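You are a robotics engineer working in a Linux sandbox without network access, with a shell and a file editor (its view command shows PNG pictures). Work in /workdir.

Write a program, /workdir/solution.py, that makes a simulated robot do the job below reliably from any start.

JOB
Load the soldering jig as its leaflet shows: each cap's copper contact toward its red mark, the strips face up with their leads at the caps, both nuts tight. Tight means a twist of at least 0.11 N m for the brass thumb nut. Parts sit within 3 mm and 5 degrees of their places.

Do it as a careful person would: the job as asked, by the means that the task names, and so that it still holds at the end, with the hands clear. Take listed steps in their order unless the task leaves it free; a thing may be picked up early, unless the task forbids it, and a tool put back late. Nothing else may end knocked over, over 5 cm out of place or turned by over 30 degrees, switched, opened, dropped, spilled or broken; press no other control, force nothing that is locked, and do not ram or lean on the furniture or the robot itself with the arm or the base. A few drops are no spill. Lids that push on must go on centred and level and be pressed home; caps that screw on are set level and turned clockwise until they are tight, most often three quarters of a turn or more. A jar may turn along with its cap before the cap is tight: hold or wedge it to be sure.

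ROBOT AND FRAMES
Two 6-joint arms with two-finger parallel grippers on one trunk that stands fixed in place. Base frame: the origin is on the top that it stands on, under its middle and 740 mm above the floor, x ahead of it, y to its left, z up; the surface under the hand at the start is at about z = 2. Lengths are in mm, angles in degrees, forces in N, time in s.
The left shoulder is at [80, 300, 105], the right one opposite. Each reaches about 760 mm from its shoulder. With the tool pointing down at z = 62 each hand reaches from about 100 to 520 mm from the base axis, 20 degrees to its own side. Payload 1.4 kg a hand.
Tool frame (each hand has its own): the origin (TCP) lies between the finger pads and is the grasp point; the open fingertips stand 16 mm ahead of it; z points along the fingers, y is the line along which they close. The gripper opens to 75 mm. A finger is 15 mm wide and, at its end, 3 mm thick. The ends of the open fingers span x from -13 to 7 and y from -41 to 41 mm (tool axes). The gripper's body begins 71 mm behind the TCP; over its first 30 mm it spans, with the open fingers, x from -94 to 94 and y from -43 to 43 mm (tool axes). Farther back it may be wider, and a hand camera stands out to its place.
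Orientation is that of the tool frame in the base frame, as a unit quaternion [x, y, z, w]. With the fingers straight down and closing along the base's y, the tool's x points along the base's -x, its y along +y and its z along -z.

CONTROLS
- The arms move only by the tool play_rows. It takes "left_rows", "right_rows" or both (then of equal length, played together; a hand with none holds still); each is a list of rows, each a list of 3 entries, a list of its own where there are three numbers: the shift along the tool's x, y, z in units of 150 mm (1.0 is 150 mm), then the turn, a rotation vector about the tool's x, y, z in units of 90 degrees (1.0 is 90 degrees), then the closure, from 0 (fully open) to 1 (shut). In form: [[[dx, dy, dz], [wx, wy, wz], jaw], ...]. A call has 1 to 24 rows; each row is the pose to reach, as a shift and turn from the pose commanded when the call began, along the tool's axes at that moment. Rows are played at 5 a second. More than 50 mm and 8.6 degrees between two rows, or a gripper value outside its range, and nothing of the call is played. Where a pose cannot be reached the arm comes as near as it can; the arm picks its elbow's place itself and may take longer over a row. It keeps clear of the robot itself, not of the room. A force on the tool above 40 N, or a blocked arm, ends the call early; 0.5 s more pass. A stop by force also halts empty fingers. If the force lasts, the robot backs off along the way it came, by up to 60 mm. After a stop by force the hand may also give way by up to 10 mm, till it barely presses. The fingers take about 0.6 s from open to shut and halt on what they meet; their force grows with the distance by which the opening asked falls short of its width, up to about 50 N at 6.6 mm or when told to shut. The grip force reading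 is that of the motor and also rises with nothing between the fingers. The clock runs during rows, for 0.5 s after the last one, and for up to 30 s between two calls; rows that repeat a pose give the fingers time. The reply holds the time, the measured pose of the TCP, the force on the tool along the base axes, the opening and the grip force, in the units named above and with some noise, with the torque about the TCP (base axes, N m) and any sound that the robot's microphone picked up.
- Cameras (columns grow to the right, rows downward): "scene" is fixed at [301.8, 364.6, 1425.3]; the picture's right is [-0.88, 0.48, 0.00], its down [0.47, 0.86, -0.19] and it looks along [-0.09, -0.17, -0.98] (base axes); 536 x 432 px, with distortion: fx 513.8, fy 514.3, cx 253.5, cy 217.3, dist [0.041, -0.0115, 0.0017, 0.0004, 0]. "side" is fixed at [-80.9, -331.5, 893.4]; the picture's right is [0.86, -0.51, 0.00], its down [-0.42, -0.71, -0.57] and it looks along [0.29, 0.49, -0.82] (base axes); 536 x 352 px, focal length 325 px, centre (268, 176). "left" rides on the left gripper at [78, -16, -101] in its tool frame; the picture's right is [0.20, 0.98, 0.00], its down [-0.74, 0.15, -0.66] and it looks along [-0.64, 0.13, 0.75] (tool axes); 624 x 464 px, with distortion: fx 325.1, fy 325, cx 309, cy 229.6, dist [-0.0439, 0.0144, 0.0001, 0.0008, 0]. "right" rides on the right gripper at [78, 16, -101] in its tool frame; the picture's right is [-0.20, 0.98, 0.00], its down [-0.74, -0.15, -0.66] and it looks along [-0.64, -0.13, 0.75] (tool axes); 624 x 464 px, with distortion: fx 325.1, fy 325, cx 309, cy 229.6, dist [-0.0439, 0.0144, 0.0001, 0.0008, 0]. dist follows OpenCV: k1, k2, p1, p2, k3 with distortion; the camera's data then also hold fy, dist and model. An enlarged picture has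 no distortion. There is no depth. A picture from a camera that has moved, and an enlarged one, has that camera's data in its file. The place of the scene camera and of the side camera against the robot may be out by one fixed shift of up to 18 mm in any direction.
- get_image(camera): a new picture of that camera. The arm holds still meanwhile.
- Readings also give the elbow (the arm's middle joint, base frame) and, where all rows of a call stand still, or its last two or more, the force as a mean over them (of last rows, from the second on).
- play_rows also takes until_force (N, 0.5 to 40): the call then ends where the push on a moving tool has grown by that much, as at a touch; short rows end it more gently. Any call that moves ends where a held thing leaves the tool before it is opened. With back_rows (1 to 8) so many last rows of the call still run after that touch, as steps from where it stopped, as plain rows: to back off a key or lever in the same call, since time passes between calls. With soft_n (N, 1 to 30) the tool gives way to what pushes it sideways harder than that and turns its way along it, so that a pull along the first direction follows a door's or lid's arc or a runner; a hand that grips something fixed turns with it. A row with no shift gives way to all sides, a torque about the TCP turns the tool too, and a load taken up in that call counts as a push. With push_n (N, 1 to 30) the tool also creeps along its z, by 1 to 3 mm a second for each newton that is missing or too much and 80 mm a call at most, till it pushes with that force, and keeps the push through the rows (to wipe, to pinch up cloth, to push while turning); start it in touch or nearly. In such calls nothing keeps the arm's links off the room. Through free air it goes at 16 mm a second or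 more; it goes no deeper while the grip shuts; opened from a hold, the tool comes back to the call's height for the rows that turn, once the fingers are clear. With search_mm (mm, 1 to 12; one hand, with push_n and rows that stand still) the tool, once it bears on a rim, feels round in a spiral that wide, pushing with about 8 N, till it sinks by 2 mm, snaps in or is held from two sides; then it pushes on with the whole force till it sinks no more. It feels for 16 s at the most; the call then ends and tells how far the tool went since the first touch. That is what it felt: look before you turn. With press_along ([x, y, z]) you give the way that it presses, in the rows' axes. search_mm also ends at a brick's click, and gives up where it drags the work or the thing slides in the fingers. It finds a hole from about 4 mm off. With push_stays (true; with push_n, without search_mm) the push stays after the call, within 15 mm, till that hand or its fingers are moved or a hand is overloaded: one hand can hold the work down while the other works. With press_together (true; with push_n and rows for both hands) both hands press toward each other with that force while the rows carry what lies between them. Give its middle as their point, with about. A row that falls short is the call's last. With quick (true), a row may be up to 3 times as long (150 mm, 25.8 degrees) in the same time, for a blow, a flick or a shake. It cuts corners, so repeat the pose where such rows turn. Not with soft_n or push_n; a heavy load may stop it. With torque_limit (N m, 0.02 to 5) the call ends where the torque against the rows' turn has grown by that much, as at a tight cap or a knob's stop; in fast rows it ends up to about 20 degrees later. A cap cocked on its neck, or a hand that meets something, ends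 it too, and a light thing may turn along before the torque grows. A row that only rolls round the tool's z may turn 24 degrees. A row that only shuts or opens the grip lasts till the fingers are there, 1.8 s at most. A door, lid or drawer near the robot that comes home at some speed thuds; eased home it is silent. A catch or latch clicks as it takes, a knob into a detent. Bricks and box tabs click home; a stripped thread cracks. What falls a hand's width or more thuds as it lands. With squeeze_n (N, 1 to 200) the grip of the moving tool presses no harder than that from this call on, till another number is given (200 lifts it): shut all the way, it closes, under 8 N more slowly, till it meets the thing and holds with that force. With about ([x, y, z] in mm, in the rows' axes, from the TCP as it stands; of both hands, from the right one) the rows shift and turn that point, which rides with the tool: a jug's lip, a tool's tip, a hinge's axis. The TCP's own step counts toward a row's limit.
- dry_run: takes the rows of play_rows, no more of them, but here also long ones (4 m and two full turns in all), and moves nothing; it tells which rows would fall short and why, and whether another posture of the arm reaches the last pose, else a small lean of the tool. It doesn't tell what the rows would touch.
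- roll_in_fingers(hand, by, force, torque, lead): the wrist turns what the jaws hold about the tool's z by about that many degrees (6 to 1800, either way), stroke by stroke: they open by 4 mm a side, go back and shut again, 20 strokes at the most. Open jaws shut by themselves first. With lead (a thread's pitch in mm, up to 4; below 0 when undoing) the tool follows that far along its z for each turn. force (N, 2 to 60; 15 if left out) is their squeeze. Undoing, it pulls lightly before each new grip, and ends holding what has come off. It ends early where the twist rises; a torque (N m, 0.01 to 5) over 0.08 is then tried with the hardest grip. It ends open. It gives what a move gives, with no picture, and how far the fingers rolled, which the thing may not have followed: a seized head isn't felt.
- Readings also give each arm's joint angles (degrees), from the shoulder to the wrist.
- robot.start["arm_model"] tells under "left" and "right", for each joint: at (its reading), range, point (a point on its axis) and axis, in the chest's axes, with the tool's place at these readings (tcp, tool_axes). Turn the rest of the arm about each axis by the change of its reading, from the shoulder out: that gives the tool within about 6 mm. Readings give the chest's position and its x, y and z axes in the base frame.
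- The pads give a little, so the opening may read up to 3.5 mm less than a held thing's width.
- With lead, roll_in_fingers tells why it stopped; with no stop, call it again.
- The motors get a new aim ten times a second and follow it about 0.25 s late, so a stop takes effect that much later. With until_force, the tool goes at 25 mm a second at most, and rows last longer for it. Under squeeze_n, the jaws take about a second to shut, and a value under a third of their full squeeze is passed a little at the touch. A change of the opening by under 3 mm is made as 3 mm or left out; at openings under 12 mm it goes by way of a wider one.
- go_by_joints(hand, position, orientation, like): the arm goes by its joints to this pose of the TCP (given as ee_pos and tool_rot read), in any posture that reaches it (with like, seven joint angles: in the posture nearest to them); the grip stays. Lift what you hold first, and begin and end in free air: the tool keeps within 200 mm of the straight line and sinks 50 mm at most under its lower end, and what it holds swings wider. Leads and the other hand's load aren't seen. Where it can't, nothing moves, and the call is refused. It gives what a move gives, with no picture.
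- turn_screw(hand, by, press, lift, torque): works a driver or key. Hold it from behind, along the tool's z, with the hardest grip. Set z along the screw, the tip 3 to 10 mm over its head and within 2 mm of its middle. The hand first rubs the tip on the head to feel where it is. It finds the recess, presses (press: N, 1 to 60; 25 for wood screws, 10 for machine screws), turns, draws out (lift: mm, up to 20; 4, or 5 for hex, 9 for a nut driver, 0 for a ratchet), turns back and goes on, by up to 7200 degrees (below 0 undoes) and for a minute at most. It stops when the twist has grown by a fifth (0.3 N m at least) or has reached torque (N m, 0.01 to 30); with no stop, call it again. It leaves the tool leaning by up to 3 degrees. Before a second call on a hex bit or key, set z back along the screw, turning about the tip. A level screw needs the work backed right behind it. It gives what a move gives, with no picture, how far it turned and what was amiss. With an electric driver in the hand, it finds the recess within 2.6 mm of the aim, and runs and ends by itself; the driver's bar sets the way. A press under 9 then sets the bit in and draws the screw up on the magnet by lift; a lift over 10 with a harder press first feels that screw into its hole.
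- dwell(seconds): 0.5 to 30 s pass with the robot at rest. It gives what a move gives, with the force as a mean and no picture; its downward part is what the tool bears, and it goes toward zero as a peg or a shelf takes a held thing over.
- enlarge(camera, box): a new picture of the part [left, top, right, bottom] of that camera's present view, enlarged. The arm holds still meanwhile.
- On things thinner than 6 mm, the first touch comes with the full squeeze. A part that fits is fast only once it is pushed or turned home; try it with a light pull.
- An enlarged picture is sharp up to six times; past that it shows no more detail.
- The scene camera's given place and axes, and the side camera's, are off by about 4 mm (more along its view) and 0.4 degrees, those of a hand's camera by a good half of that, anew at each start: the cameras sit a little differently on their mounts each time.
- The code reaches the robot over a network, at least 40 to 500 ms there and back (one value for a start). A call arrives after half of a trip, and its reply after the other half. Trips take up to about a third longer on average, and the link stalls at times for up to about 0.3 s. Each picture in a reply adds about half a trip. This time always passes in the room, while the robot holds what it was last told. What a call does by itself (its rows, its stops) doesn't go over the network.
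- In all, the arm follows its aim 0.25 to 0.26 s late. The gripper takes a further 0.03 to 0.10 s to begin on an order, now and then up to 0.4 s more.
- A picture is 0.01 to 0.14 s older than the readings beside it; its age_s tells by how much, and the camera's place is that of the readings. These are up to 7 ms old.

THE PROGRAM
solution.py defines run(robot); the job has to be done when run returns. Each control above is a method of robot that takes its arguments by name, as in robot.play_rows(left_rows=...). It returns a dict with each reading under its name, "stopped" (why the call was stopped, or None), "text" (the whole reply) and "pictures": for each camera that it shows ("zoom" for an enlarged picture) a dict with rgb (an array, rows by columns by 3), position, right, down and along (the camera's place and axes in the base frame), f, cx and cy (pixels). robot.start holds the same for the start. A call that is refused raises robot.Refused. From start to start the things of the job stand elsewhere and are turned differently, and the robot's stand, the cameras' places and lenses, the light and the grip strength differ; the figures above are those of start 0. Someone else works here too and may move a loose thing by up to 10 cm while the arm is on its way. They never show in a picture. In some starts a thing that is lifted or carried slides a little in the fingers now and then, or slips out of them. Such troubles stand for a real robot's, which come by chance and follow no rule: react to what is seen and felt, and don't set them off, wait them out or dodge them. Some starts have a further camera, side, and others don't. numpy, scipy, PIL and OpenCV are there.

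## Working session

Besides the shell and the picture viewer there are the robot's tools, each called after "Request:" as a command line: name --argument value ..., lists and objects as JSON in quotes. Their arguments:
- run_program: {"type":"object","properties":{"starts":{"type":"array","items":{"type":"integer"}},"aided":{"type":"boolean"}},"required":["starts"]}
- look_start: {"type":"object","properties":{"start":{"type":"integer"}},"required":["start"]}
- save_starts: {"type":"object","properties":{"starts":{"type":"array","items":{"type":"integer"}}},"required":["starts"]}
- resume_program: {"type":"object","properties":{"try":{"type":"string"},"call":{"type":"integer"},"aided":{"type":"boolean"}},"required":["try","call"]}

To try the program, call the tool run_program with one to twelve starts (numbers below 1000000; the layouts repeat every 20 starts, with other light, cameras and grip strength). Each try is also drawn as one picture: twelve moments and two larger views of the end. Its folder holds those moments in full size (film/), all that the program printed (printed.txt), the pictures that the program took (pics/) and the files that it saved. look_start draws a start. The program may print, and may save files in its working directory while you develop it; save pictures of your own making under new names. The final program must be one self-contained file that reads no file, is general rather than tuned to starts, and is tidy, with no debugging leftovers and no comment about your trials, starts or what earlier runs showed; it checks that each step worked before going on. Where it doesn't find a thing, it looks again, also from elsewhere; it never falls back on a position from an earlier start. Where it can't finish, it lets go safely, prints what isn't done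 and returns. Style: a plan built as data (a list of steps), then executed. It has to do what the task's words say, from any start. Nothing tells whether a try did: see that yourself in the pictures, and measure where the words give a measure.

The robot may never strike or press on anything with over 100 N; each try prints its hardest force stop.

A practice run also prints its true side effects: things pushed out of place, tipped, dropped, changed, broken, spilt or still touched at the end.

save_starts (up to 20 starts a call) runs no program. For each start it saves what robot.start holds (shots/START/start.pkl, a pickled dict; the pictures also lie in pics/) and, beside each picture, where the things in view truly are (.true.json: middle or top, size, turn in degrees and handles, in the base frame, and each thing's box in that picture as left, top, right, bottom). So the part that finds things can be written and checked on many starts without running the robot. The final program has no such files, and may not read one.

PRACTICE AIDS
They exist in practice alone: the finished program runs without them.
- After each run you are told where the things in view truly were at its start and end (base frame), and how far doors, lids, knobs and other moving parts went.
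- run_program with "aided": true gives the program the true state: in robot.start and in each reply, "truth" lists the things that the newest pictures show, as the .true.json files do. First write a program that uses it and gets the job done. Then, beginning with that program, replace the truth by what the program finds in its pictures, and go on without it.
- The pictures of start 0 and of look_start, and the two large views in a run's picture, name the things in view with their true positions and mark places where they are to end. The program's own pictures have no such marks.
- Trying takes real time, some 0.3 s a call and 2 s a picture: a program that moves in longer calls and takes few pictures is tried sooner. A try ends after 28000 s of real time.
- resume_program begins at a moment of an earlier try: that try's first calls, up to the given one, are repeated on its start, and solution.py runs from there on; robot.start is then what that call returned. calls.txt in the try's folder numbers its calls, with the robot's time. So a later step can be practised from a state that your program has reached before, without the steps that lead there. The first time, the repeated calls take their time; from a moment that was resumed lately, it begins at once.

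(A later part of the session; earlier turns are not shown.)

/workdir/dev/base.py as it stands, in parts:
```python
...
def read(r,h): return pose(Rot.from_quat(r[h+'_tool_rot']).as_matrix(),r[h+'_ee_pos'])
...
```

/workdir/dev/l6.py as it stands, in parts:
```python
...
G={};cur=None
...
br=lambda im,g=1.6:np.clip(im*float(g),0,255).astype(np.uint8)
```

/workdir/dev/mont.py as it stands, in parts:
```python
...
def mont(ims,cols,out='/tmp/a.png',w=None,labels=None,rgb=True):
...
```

```bash
cd /workdir; cat dev/vis0.py dev/mont.py dev/fit0.py dev/jig0.py dev/ba.py dev/l6.py
```

```text
import json
def project(p,X,C=None):
    C=campose(p) if C is None else C
    d=(np.asarray(X,float)-C[:3,3])@C[:3,:3]; z=np.maximum(d[...,2],1e-3); x=d[...,0]/z;y=d[...,1]/z
    if 'dist' in p:
        k1,k2,p1,p2,k3=p['dist']; r=np.minimum(x*x+y*y,2.5); g=1+r*(k1+r*(k2+r*k3))
        x,y=x*g+2*p1*x*y+p2*(r+2*x*x),y*g+p1*(r+2*y*y)+2*p2*x*y
    return np.stack([p['cx']+p['f']*x,p['cy']+p.get('fy',p['f'])*y],-1)
def loadpic(f):
    p=json.load(open(f+'.json'));p={k:(np.array(v) if isinstance(v,list) else v) for k,v in p.items()};p['rgb']=cv2.imread(f+'.png')[:,:,::-1].copy();return p
def ortho(p,x0,x1,y0,y1,z,s,C=None,grid=10,gain=1.5):
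    X,Y=np.meshgrid(np.arange(x0,x1,1/s),np.arange(y1,y0,-1/s))
    uv=project(p,np.stack([X,Y,0*X+z],-1),C).astype(np.float32)
    im=cv2.remap(p['rgb'],uv[...,0],uv[...,1],cv2.INTER_CUBIC); im=np.clip(im*gain,0,255).astype(np.uint8)
    if grid:
        for x in range(int(np.ceil(x0/grid))*grid,int(x1),grid):
            cv2.putText(im,str(x),(int((x-x0)*s)-8,10),0,.35,(255,255,0))
            for y in range(int(np.ceil(y0/grid))*grid,int(y1),grid): cv2.circle(im,(int(round((x-x0)*s)),int(round((y1-y)*s))),1,(0,255,255),-1)
        for y in range(int(np.ceil(y0/grid))*grid,int(y1),grid): cv2.putText(im,str(y),(0,int((y1-y)*s)+3),0,.35,(255,255,0))
    return im
import cv2,numpy as np
def mont(ims,cols,out='/tmp/a.png',w=None,labels=None,rgb=True):
    ims=[np.ascontiguousarray(i[:,:,::-1] if rgb else i) for i in ims]
    H,W=ims[0].shape[:2]
    if w: H,W=int(H*w/W),w
    o=[]
    for k,i in enumerate(ims):
        s=min(W/i.shape[1],H/i.shape[0]); i=cv2.resize(i,None,fx=s,fy=s,interpolation=cv2.INTER_AREA if s<1 else cv2.INTER_CUBIC)[:H,:W]
        c=np.zeros((H,W,3),np.uint8); c[:i.shape[0],:i.shape[1]]=i
        cv2.putText(c,str(labels[k] if labels else k),(4,16),0,.5,(0,255,255),1); o.append(c)
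    while len(o)%cols: o.append(o[0]*0)
    cv2.imwrite(out,np.vstack([np.hstack(o[i:i+cols]) for i in range(0,len(o),cols)]))
COLOURS=dict(mat=(58,85,65),wood=(144,102,61),rail=(80,45,34),red=(155,35,29),black=(39,35,34),steel=(150,130,128),
             blue=(30,62,125),copper=(125,62,35),white=(200,188,182),yellow=(197,146,39),brass=(165,95,40),label=(160,140,120),dark=(20,20,15))
def box(mat,x0,x1,y0,y1,z0,z1,holes=(),use=True): return dict(mat=mat,box=(x0,x1,y0,y1),z=(z0,z1),holes=holes,use=use)
def disc(mat,x,y,r,z0,z1,holes=(),use=True): return dict(mat=mat,disc=(x,y,r),z=(z0,z1),holes=holes,use=use)
def apply(T,X): return np.asarray(X,float)@T[:3,:3].T+T[:3,3]
def circle_span(o,d,x,y,r):
    e=o[:2]-(x,y); a=(d[:,:2]**2).sum(1)+1e-12; b=d[:,:2]@e; q=b*b-a*(e@e-r*r); s=np.sqrt(np.maximum(q,0))
    return np.where(q>0,(-b-s)/a,np.inf),np.where(q>0,(-b+s)/a,-np.inf)
def hit(s,o,d):
    def slab(i,lo,hi):
        k=np.where(abs(d[:,i])<1e-9,1e-9,d[:,i]); a,b=(lo-o[i])/k,(hi-o[i])/k; return np.minimum(a,b),np.maximum(a,b)
    sp=[slab(2,*s['z'])]+([slab(0,*s['box'][:2]),slab(1,*s['box'][2:])] if 'box' in s else [circle_span(o,d,*s['disc'])])
    t0=np.max([a for a,b in sp],0);t1=np.min([b for a,b in sp],0)
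    for h in s['holes']:
        a,b=circle_span(o,d,*h); t0=np.where((a<t0)&(t0<b),b,t0)
    return np.where((t0<t1)&(t0>0),t0,np.inf)
def outline(s,eye,step,counts=None):
    P,N=[],[]
    def cnt(L,m):
        return max(m,int(L/step)) if counts is None else counts.pop(0)
    used=[]
    if 'box' in s:
        x0,x1,y0,y1=s['box']; c=np.array([(x0,y0),(x1,y0),(x1,y1),(x0,y1),(x0,y0)],float)
        for a,b in zip(c,c[1:]):
            L=np.linalg.norm(b-a); n=cnt(L,2); used.append(n); t=np.linspace(0,1,n+2)[1:-1,None]
            P.append(a+t*(b-a)); N.append(np.tile([(b-a)[1]/L,-(b-a)[0]/L],(n,1)))
    for (x,y,r),sg in ([(s['disc'],1)] if 'disc' in s else [])+[(h,-1) for h in s['holes']]:
        n=cnt(6.3*r,16); used.append(n); a=np.arange(n)*2*np.pi/n; u=np.c_[np.cos(a),np.sin(a)]
        P.append((x,y)+r*u); N.append(sg*u)
    P,N=np.vstack(P),np.vstack(N); z0,z1=s['z']
    X=np.c_[P,np.where(((eye[:2]-P)*N).sum(1)>0,z0,z1)]; N=np.c_[N,0*N[:,0]]; T=np.c_[-N[:,1],N[:,0],N[:,2]]
    if 'disc' in s and z1-z0>5:
        x,y,r=s['disc']; e=eye[:2]-(x,y); n=cnt((z1-z0)*2,3); used.append(n)
        for sg in(1,-1):
            a=np.arctan2(e[1],e[0])+sg*np.arccos(min(1,r/np.linalg.norm(e))); u=np.array([np.cos(a),np.sin(a),0])
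            X=np.vstack([X,np.c_[np.tile((x,y)+r*u[:2],(n,1)),np.linspace(z0,z1,n+2)[1:-1]]]); N=np.vstack([N,np.tile(u,(n,1))]); T=np.vstack([T,np.tile([0,0,1],(n,1))])
    return X,N,T,used
def logimg(p):
    if 'log' not in p: p['log']=np.log(cv2.GaussianBlur(p['rgb'].astype(np.float32),(0,0),.6)+12)
    return p['log']
def edges(p,body,T,others=(),step=2.,gap=1.5):
    """visible edge samples"""
    eye=apply(inv(T),p['position']); O=[outline(s,eye,step) if s['use'] else None for s in body]
    ids=[i for i,o in enumerate(O) if o]
    X,N,G=(np.vstack([O[i][k] for i in ids]) for k in range(3)); own=np.concatenate([[i]*len(O[i][0]) for i in ids])
    W=apply(T,X); uv=project(p,W); H,Wd=p['rgb'].shape[:2]; depth=(W-p['position'])@p['along']
    ok=(depth>20)&(uv>3).all(1)&(uv[:,0]<Wd-4)&(uv[:,1]<H-4)
    if 'mask' in p: ok[ok]&=~p['mask'][uv[ok,1].astype(int),uv[ok,0].astype(int)]
    idx=np.nonzero(ok)[0]; X,N,G,own,W,uv,depth=(a[ok] for a in(X,N,G,own,W,uv,depth))
    N,G=N@T[:3,:3].T,G@T[:3,:3].T; ray=W-p['position']; side=np.cross(ray,G); side/=np.linalg.norm(side,axis=1,keepdims=True)+1e-9
    side*=np.sign((side*N).sum(1))[:,None]
    t=project(p,W+.1*G)-uv; t/=np.linalg.norm(t,axis=1,keepdims=True)+1e-9; n=np.c_[t[:,1],-t[:,0]]
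    n*=np.sign((n*(project(p,W+.1*side)-uv)).sum(1))[:,None]
    off=side*(gap*depth/p['f'])[:,None]; d=np.vstack([ray-off,ray+off])
    allS=[(s,T) for s in body]+[(s,U) for b,U in others for s in b]
    ts=np.array([hit(s,apply(inv(U),p['position']),d@U[:3,:3]) for s,U in allS]+[np.full(len(d),1e6)]); first=ts.argmin(0)
    mats=[s['mat'] for s,U in allS]+['mat']; col=np.log(np.array([COLOURS[m] for m in mats])+12.)
    a,b=first[:len(X)],first[len(X):]; want=col[b]-col[a]; size=np.linalg.norm(want,axis=1)
    ok=(a==own)&(size>.1)&(ts.min(0)[len(X):]>1-4/depth)
    return dict(X=X[ok],uv=uv[ok],n=n[ok],want=want[ok]/size[ok,None],own=own[ok],idx=idx[ok],used=[o and o[3] for o in O],out=np.array(mats)[b][ok],eye=eye)
def responses(p,e,reach):
    s=np.arange(-reach-2,reach+2.1,.5); n=e['n']; t=np.c_[-n[:,1],n[:,0]]; prof=0
    for k in(-1.5,0,1.5):
        q=(e['uv'][:,None]+s[None,:,None]*n[:,None]+k*t[:,None]).astype(np.float32)
        prof=prof+cv2.remap(logimg(p),q[...,0],q[...,1],cv2.INTER_LINEAR,borderMode=cv2.BORDER_REPLICATE)/3
    g=prof[:,6:]-prof[:,:-6]; along=(g*e['want'][:,None]).sum(2); cos=along/(np.linalg.norm(g,axis=2)+.03)
    lin=np.exp(prof); fine=((lin[:,4:-2]-lin[:,2:-4])/(lin[:,6:]+lin[:,:-6])*e['want'][:,None]).sum(2)
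    return s[3:-3],along,cos,lin
def match(p,e,reach):
    s,al,cos,lin=responses(p,e,reach)
    sc=np.where(cos>.55,np.minimum(al,.35+.3*al),0)*np.exp(-.5*(s/(reach*.9))**2)
    peak=np.zeros_like(sc,bool); peak[:,1:-1]=(al[:,1:-1]>=al[:,:-2])&(al[:,1:-1]>al[:,2:]); sc=sc*peak
    k=sc.argmax(1).clip(1,len(s)-2); i=np.arange(len(k)); ok=(sc[i,k]>0)&(al[i,k]>.12)
    w=lin[i[:,None],(k+3)[:,None]+np.arange(-4,5)]; d=w[:,-1]-w[:,0]
    frac=((w-w[:,:1])*d[:,None]).sum(2)/((d*d).sum(1)[:,None]+1e-6)
    sub=2-.5*(frac.sum(1)-.5)
    return s[k]+sub.clip(-1,1),ok
def nudge(T,x,c): return pose(rv(x[3:]),c+x[:3]-rv(x[3:])@c)@T
def fit(pics,body,T,sigma,others=(),reaches=(8,5,3,2,2),step=2.,centre=None):
    T0=T; x=np.zeros(6); sigma=np.asarray(sigma,float); c=T[:3,3] if centre is None else centre
    for reach in reaches:
        obs=[];tot=0
        for p in pics:
            e=edges(p,body,T,others,step)
            if not len(e['X']): continue
            d,ok=match(p,e,reach); tot+=len(ok); e['d']=d; e['ok']=ok; e['to']=e['uv']+d[:,None]*e['n']; obs.append((p,e))
        if not obs: return T,dict(n=0,tot=0,rms=9,obs=[])
        def res(x):
            U=nudge(T0,x,c); return np.concatenate([((project(p,apply(U,e['X']))-e['to'])*e['n']).sum(1)[e['ok']] for p,e in obs])
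        for it in range(4):
            r=res(x); J=np.array([(res(x+1e-3*v)-r)/1e-3 for v in np.eye(6)]).T
            sc=max(.4,reach/(2+it)/1.5); w=1/(1+(r/sc)**2)**2/.8**2
            A=J.T@(J*w[:,None])+np.diag(sigma**-2); x=x-np.linalg.solve(A,J.T@(w*r)+x/sigma**2)
        T=nudge(T0,x,c)
    r=res(x); g=abs(r)<1
    return T,dict(n=int(g.sum()),tot=tot,rms=float(np.sqrt(np.mean(r[g]**2))) if g.any() else 9,obs=obs,sd=np.sqrt(np.diag(inv(A))),x=x,r=r)
def slide(p,body,T,others,reach,turns=(0,),step=4.):
    """best shift of the outline in the picture"""
    L=cv2.GaussianBlur(logimg(p),(0,0),1.5); gx,gy=cv2.Sobel(L,-1,1,0)/8,cv2.Sobel(L,-1,0,1)/8; best=(-1,)
    pad=lambda g:cv2.copyMakeBorder(g,reach,reach,reach,reach,0); gx,gy=pad(gx),pad(gy)
    for a in turns:
        U=nudge(T,np.r_[0,0,0,a*p['along']],p['position']+p['along']*150); e=edges(p,body,U,others,step); S=0
        for (u,v),n,w in zip(e['uv'].round().astype(int),e['n'],e['want'].astype(np.float32)):
            S=S+np.clip((gx[v:v+2*reach+1:2,u:u+2*reach+1:2]@w)*n[0]+(gy[v:v+2*reach+1:2,u:u+2*reach+1:2]@w)*n[1],-.02,.06)
        if np.ndim(S) and S.max()>best[0]: best=(S.max(),U,np.array(np.unravel_index(S.argmax(),S.shape))[::-1]*2-reach,e)
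    _,U,(du,dv),e=best; c=apply(U,e['X']).mean(0); z=(c-p['position'])@p['along']
    return pose(p=(du*p['right']+dv*p['down'])*z/p['f'])@U
def draw(p,info,s=2):
    im=cv2.resize(np.clip(p['rgb']*1.3,0,255).astype(np.uint8),None,fx=s,fy=s,interpolation=cv2.INTER_CUBIC)
    for q,e in info['obs']:
        if q is p:
            for uv,ok,d in zip(e['uv'],e['ok'],e['d']): cv2.circle(im,tuple(((uv+.5)*s-.5).round().astype(int)),1,(0,255,0) if ok and abs(d)<1 else (255,0,255),-1)
    return im
PAR=dict(bx0=-40,bx1=202,by=160,zb=12,px0=-29,px1=24.5,py=150,zp=15,pr=22,rx1=64,ry=147,zr=22,fx0=165,fx1=187,fy=133,mx0=-37,mx1=-31,my=5,
  pinx=0,piny=139,pinr=3,pinz=30,sx=52,sy=137,sr=3,sz=50,cx0=28,cx1=39,slot=6.3,cy=125,zc=25,dx0=168.5,dx1=181,wx0=25,wx1=184,zw=25,lx0=189,lx1=199,ly=100)
def jig(P):
    g=type('P',(),P); Y=52*np.arange(-2,3)
    B=[box('wood',g.bx0,g.bx1,-g.by,g.by,2,g.zb),box('rail',g.px0,g.px1,-g.py,g.py,g.zb,g.zp,[(0,y,g.pr) for y in Y]),
       box('rail',g.px1,g.rx1,-g.ry,g.ry,g.zb,g.zr),box('rail',g.fx0,g.fx1,-g.fy,g.fy,g.zb,g.zr)]
    B+=[box('red',g.mx0,g.mx1,y-g.my,y+g.my,g.zb,g.zb+.1) for y in Y]
    B+=[disc('steel',g.pinx,s*g.piny,g.pinr,g.zp,g.pinz) for s in(1,-1)]+[disc('steel',g.sx,s*g.sy,g.sr,g.zr,g.sz) for s in(1,-1)]
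    ys=np.r_[-g.cy,np.c_[Y-g.slot,Y+g.slot].ravel(),g.cy].reshape(-1,2)
    B+=[box('black',a,b,y0,y1,g.zr,g.zc) for a,b in((g.cx0,g.cx1),(g.dx0,g.dx1)) for y0,y1 in ys]
    B+=[box('black',g.wx0,g.cx0,-g.cy,g.cy,g.zr,g.zw),box('black',g.dx1,g.wx1,-g.cy,g.cy,g.zr,g.zw),box('label',g.lx0,g.lx1,-g.ly,g.ly,g.zb,g.zb+.1,use=False)]
    return B
def model_pts(body,e,step=2.):
    return np.vstack([outline(s,e['eye'],step,list(u))[0] for s,u in zip(body,e['used']) if u])[e['idx']]
def bundle(looks,make,P,free,reaches,key='T',others=lambda L:(),step=2.,sig=(30,30,30,8,8,8),verbose=True):
    for reach in reaches:
        B=make(P); Bs=[make({**P,k:P[k]+.01}) for k in free]; A=np.eye(len(free))*.05; b=np.zeros(len(free)); n=0;tot=0;ss=[]
        for L in looks:
            T,info=fit(L['pics'],B,L[key],sig,others(L),reaches=(reach,),step=step); L[key]=T; L['info']=info
            Jp,Jx,R=[],[],[]
            for p,e in info['obs']:
                f=lambda X,U:((project(p,apply(U,X))-e['to'])*e['n']).sum(1)[e['ok']]
                r=f(e['X'],T); R.append(r)
                Jp.append(np.array([(f(model_pts(b_,e,step),T)-r)/.01 for b_ in Bs]).T.reshape(len(r),len(free)))
                Jx.append(np.array([(f(e['X'],nudge(T,1e-3*v,T[:3,3]))-r)/1e-3 for v in np.eye(6)]).T)
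            if not R: continue
            Jp,Jx,r=np.vstack(Jp),np.vstack(Jx),np.concatenate(R); Jp[abs(Jp)>40]=0; w=1/(1+(r/max(.6,reach/2.5))**2)**2
            H=Jx.T@(Jx*w[:,None])+np.diag(np.array(sig,float)**-2); K=Jp.T@(Jx*w[:,None])
            A+=Jp.T@(Jp*w[:,None])-K@np.linalg.solve(H,K.T); b+=Jp.T@(w*r)-K@np.linalg.solve(H,Jx.T@(w*r)); n+=info['n'];tot+=info['tot'];ss.append(info['rms'])
        d=-np.linalg.solve(A,b).clip(-3,3)
        for k,v in zip(free,d): P[k]=P[k]+v
        if verbose: print(reach,n,tot,round(np.mean(ss),3),'maxstep',abs(d).max().round(2),flush=True)
    print({k:round(float(v),2) for k,v in P.items()}); return P
log=pickle.load(open('runs/006_start11/log.pkl','rb'))
G={};cur=None
for i,(n,k,r,t) in enumerate(log):
    if n=='note': cur=G.setdefault(k,[])
    if n=='play_rows': last=r
    if n=='get_image': cur.append(dict(h=k['camera'],r=last,pics=[r['pictures'][k['camera']]]))
    if n=='enlarge': cur[-1]['pics'].append(r['pictures']['zoom'])
br=lambda im,g=1.6:np.clip(im*float(g),0,255).astype(np.uint8)
```

View /workdir/start0/pics/000_scene.png

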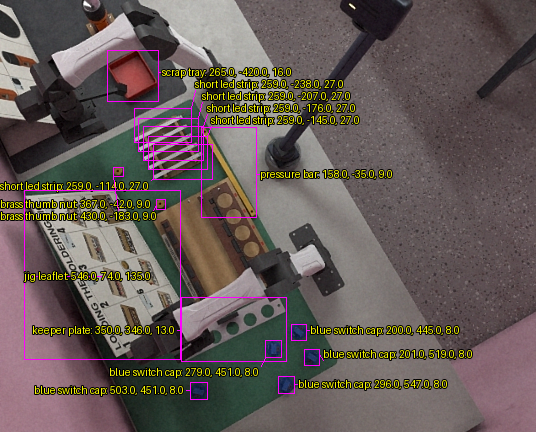

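```bash
cd /workdir; cat > /tmp/hdr.py <<'E'
for f in ['base','vis0','mont','fit0','jig0','ba']: exec(open(f'/workdir/dev/{f}.py').read())
E
cat > /tmp/v.py <<'E'
exec(open('/tmp/hdr.py').read()); exec(open('dev/l6.py').read())
for k,v in G.items():
    print(k,len(v),[(L['h'],len(L['pics'])) for L in v])
mont([br(p['rgb']) for L in G['fingers'] for p in L['pics']]+[br(p['rgb']) for L in G['own'] for p in L['pics']],4,'/tmp/a.png',w=480)
mont([br(p['rgb']) for L in G['cap'] for p in L['pics']],4,'/tmp/b.png',w=480)
E
python3 /tmp/v.py; cat shots/11/pics/000_scene.true.json | head -c 3000; ls runs/002_start11/pics runs/003_start9/pics | head -80
```

```text
own 10 [('left', 3), ('right', 3), ('left', 3), ('right', 3), ('left', 3), ('right', 3), ('left', 3), ('right', 3), ('left', 3), ('right', 3)]
fingers 5 [('right', 3), ('right', 3), ('right', 3), ('right', 3), ('right', 3)]
cap 6 [('left', 2), ('left', 2), ('left', 2), ('left', 2), ('left', 2), ('left', 2)]
plate 5 [('left', 4), ('left', 4), ('left', 4), ('left', 4), ('left', 4)]
nut 3 [('right', 2), ('right', 2), ('right', 2)]
bar 4 [('right', 4), ('right', 4), ('right', 4), ('right', 4)]
strip 6 [('right', 3), ('right', 3), ('right', 3), ('right', 3), ('right', 3), ('right', 3)]
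{"time_s": 0.0, "things": [{"name": "blue switch cap", "centre": [256.0, 280.0, 8.0], "size": [42.0, 42.0, 13.0], "yaw": 42.0, "tilt": 0, "foot_top_z": [2.0, 15.0], "box": [359, 213, 377, 230]}, {"name": "short led strip", "centre": [309.0, -264.0, 27.0], "size": [177.0, 22.0, 6.0], "yaw": 180.0, "tilt": 0, "foot_top_z": [24.0, 30.0], "box": [134, 187, 149, 263]}, {"name": "blue switch cap", "centre": [257.0, 356.0, 8.0], "size": [42.0, 42.0, 13.0], "yaw": 108.0, "tilt": 0, "foot_top_z": [2.0, 15.0], "box": [391, 216, 409, 232]}, {"name": "short led strip", "centre": [309.0, -295.0, 27.0], "size": [177.0, 22.0, 6.0], "yaw": 180.0, "tilt": 0, "foot_top_z": [24.0, 30.0], "box": [121, 186, 136, 261]}, {"name": "blue switch cap", "centre": [333.0, 295.0, 8.0], "size": [42.0, 42.0, 13.0], "yaw": 29.0, "tilt": 0, "foot_top_z": [2.0, 15.0], "box": [364, 245, 382, 262]}, {"name": "short led strip", "centre": [309.0, -326.0, 27.0], "size": [177.0, 22.0, 6.0], "yaw": 180.0, "tilt": 0, "foot_top_z": [24.0, 30.0], "box": [108, 186, 123, 261]}, {"name": "blue switch cap", "centre": [327.0, 386.0, 8.0], "size": [42.0, 42.0, 13.0], "yaw": 67.0, "tilt": 0, "foot_top_z": [2.0, 15.0], "box": [405, 246, 420, 263]}, {"name": "short led strip", "centre": [309.0, -357.0, 27.0], "size": [177.0, 22.0, 6.0], "yaw": 180.0, "tilt": 0, "foot_top_z": [24.0, 30.0], "box": [95, 184, 110, 258]}, {"name": "blue switch cap", "centre": [563.0, 265.0, 8.0], "size": [42.0, 42.0, 13.0], "yaw": -157.0, "tilt": 0, "foot_top_z": [2.0, 15.0], "box": [347, 342, 365, 361]}, {"name": "short led strip", "centre": [309.0, -388.0, 27.0], "size": [177.0, 22.0, 6.0], "yaw": 180.0, "tilt": 0, "foot_top_z": [24.0, 30.0], "box": [82, 184, 97, 256]}, {"name": "keeper plate", "centre": [362.0, 194.0, 13.0], "size": [296.0, 58.0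, 21.0], "yaw": -4.0, "tilt": 0, "foot_top_z": [2.0, 23.0], "box": [311, 201, 350, 327]}, {"name": "pressure bar", "centre": [363.0, -199.0, 9.0], "size": [294.0, 14.0, 14.0], "yaw": 0.0, "tilt": 0, "foot_top_z": [2.0, 16.0], "box": [157, 189, 177, 313]}, {"name": "brass thumb nut", "centre": [447.0, -288.0, 9.0], "size": [26.0, 26.0, 13.0], "yaw": 63.0, "tilt": 0, "foot_top_z": [2.0, 15.0], "box": [125, 278, 132, 288]}, {"name": "brass thumb nut", "centre": [498.0, -352.0, 9.0], "size": [26.0, 26.0, 13.0], "yaw": 111.0, "tilt": 0, "foot_top_z": [2.0, 15.0]}, {"name": "scrap tray", "centre": [315.0, -570.0, 16.0], "size": [120.0, 100.0, 28.0], "yaw": -87.0, "tilt": 0, "foot_top_z": [2.0, 30.0], "box": [-18, 197, 35, 240]}, {"name": "jig leaflet", "centre": [633.0, -72.0, 135.0], "size": [420.0, 193.0, 265.0], "yaw": -90.0, "tilt": 0, "foot_top_z": [2.0, 267.0], "box": [70, 322, 314, 448]}]}runs/002_start11/pics:
000_left.json
000_left.png
000_right.json
000_right.png
000_scene.json
000_scene.png
000_side.json
000_side.png
001_zoom.json
001_zoom.png
002_zoom.json
002_zoom.png
003_zoom.json
003_zoom.png
004_zoom.json
004_zoom.png
005_zoom.json
005_zoom.png
006_zoom.json
006_zoom.png
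007_zoom.json
007_zoom.png
008_zoom.json
008_zoom.png
009_zoom.json
009_zoom.png
010_zoom.json
010_zoom.png
011_zoom.json
011_zoom.png
012_zoom.json
012_zoom.png
014_zoom.json
014_zoom.png
015_zoom.json
015_zoom.png
016_zoom.json
016_zoom.png
017_zoom.json
017_zoom.png

runs/003_start9/pics:
000_left.json
000_left.png
000_right.json
000_right.png
000_scene.json
000_scene.png
000_side.json
000_side.png
001_zoom.json
001_zoom.png
002_zoom.json
002_zoom.png
003_zoom.json
003_zoom.png
004_zoom.json
004_zoom.png
005_zoom.json
005_zoom.png
006_zoom.json
006_zoom.png
007_zoom.json
007_zoom.png
008_zoom.json
008_zoom.png
```

View /tmp/a.png

```text
read_image /tmp/a.png failed: ret.returncode=1, ret.stderr=b'convert: the picture is 1920x4272 pixels; each side may be at most 4096\n'
```

View /tmp/b.png

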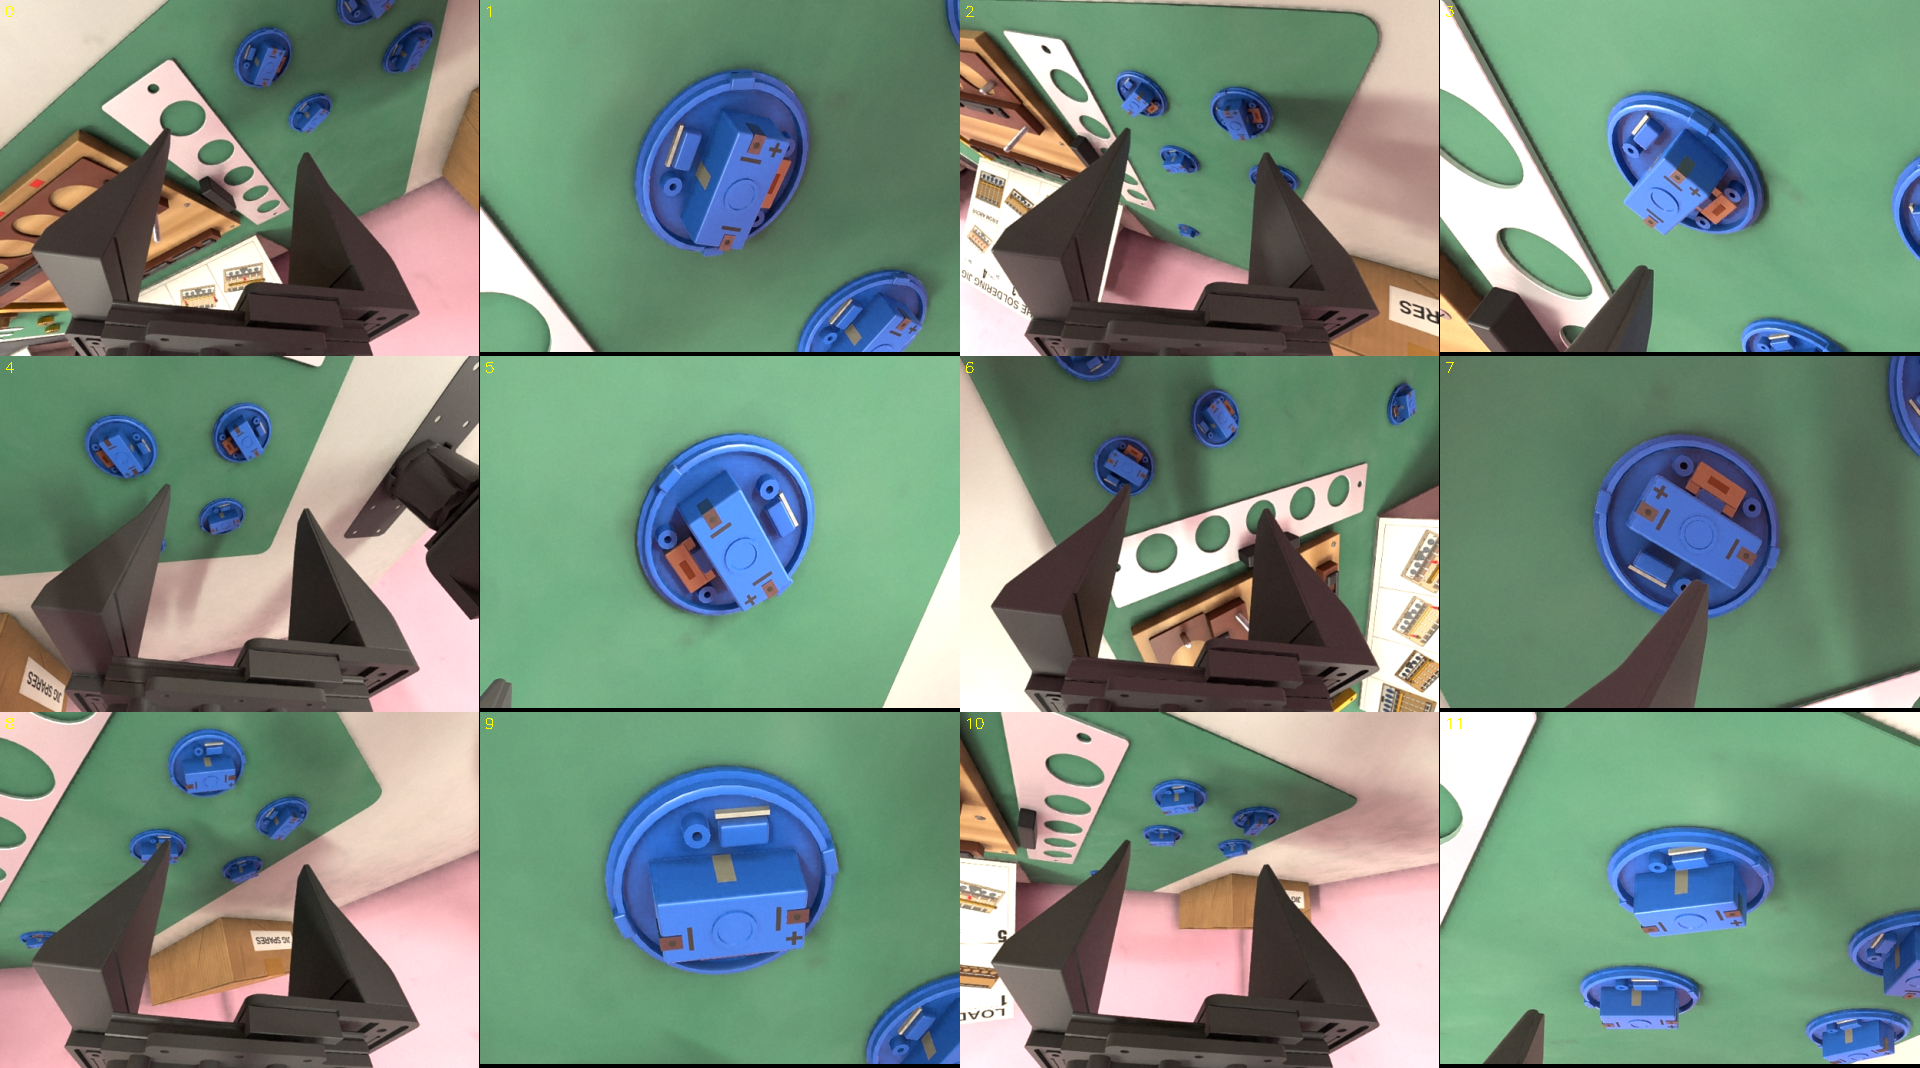

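```bash
cd /workdir; cat > /tmp/v.py <<'E'
exec(open('/tmp/hdr.py').read()); exec(open('dev/l6.py').read())
mont([br(p['rgb']) for L in G['fingers'] for p in L['pics']],3,'/tmp/a.png',w=480)
mont([br(p['rgb']) for L in G['plate'] for p in L['pics']],4,'/tmp/b.png',w=480)
mont([br(p['rgb']) for L in G['strip'] for p in L['pics']]+[br(p['rgb']) for L in G['nut'] for p in L['pics']],6,'/tmp/c.png',w=330)
E
python3 /tmp/v.py; cat dev/e3.py
```

```text
def run(robot):
    R=Rec(robot); rng=np.random.default_rng(2); L=Arm(R,'left'); Q=Arm(R,'right'); A={'left':L,'right':Q}
    X={h:inv(read(robot.start,h))@campose(robot.start['pictures'][h]) for h in SIDE}
    def note(x): R.log.append(('note',x,{},0))
    try:
        note('own')
        for w in (75,50,30,12,0):
            for h in SIDE:
                A[h].jaws(w); p=R.get_image(camera=h)['pictures'][h]; T=A[h].now()
                for s in (1,-1): zoomat(R,h,p,apply(T,[0,s*w/2,10]),39)
        L.jaws(30);Q.jaws(75)
        note('fingers')
        Q.travel(tool([300,-110,115],90,35))
        for yaw,pitch in ((0,0),(-90,0),(-45,0),(45,0),(70,0)):
            T=tool([300,40,150],yaw,pitch); print(margin('left',T)); L.travel(T,8)
            p=R.get_image(camera='right')['pictures']['right']; zoomat(R,'right',p,apply(T,[-20,0,-30]),100); zoomat(R,'right',p,apply(T,[0,0,0]),50)
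        Q.travel(tool([300,-300,130])); L.jaws(75)
        for name,h,c,half,n in (('cap','left',[256,280,8],75,6),('plate','left',[362,194,5],130,5),('nut','right',[447,-288,9],50,3),('bar','right',[363,-199,9],130,4),('strip','right',[309,-295,25],130,6)):
            note(name); k=0; a=A[h]
            while k<n:
                T=tool(np.array(c)+[rng.uniform(-90,90),rng.uniform(-70,70),0],rng.uniform(-130,130),rng.uniform(-25,40),rng.uniform(-25,25)); T[2,3]=rng.uniform(60,90)+(name=='strip')*15
                if margin(h,T)<3: continue
                C=T@X[h]; d=apply(inv(C),c); 
                if abs(d[0]/d[2])>.25 or not -.5<d[1]/d[2]<-.2: continue
                P=jpath(h,a.cmd,T)
                if min(p[2,3] for p in P)<55 or max((p@[-94,0,-71,1])[0] for p in P)>520: continue
                a.travel(T,8); p=R.get_image(camera=h)['pictures'][h]; zoomat(R,h,p,c,half); k+=1
                if name=='strip': zoomat(R,h,p,[240,-295,25],60)
                if name in('plate','bar'): zoomat(R,h,p,np.array(c)+[-138,0,0],50); zoomat(R,h,p,np.array(c)+[138,0,0],50)
            if name=='plate': L.travel(tool([300,300,130]))
    finally: R.save()
```

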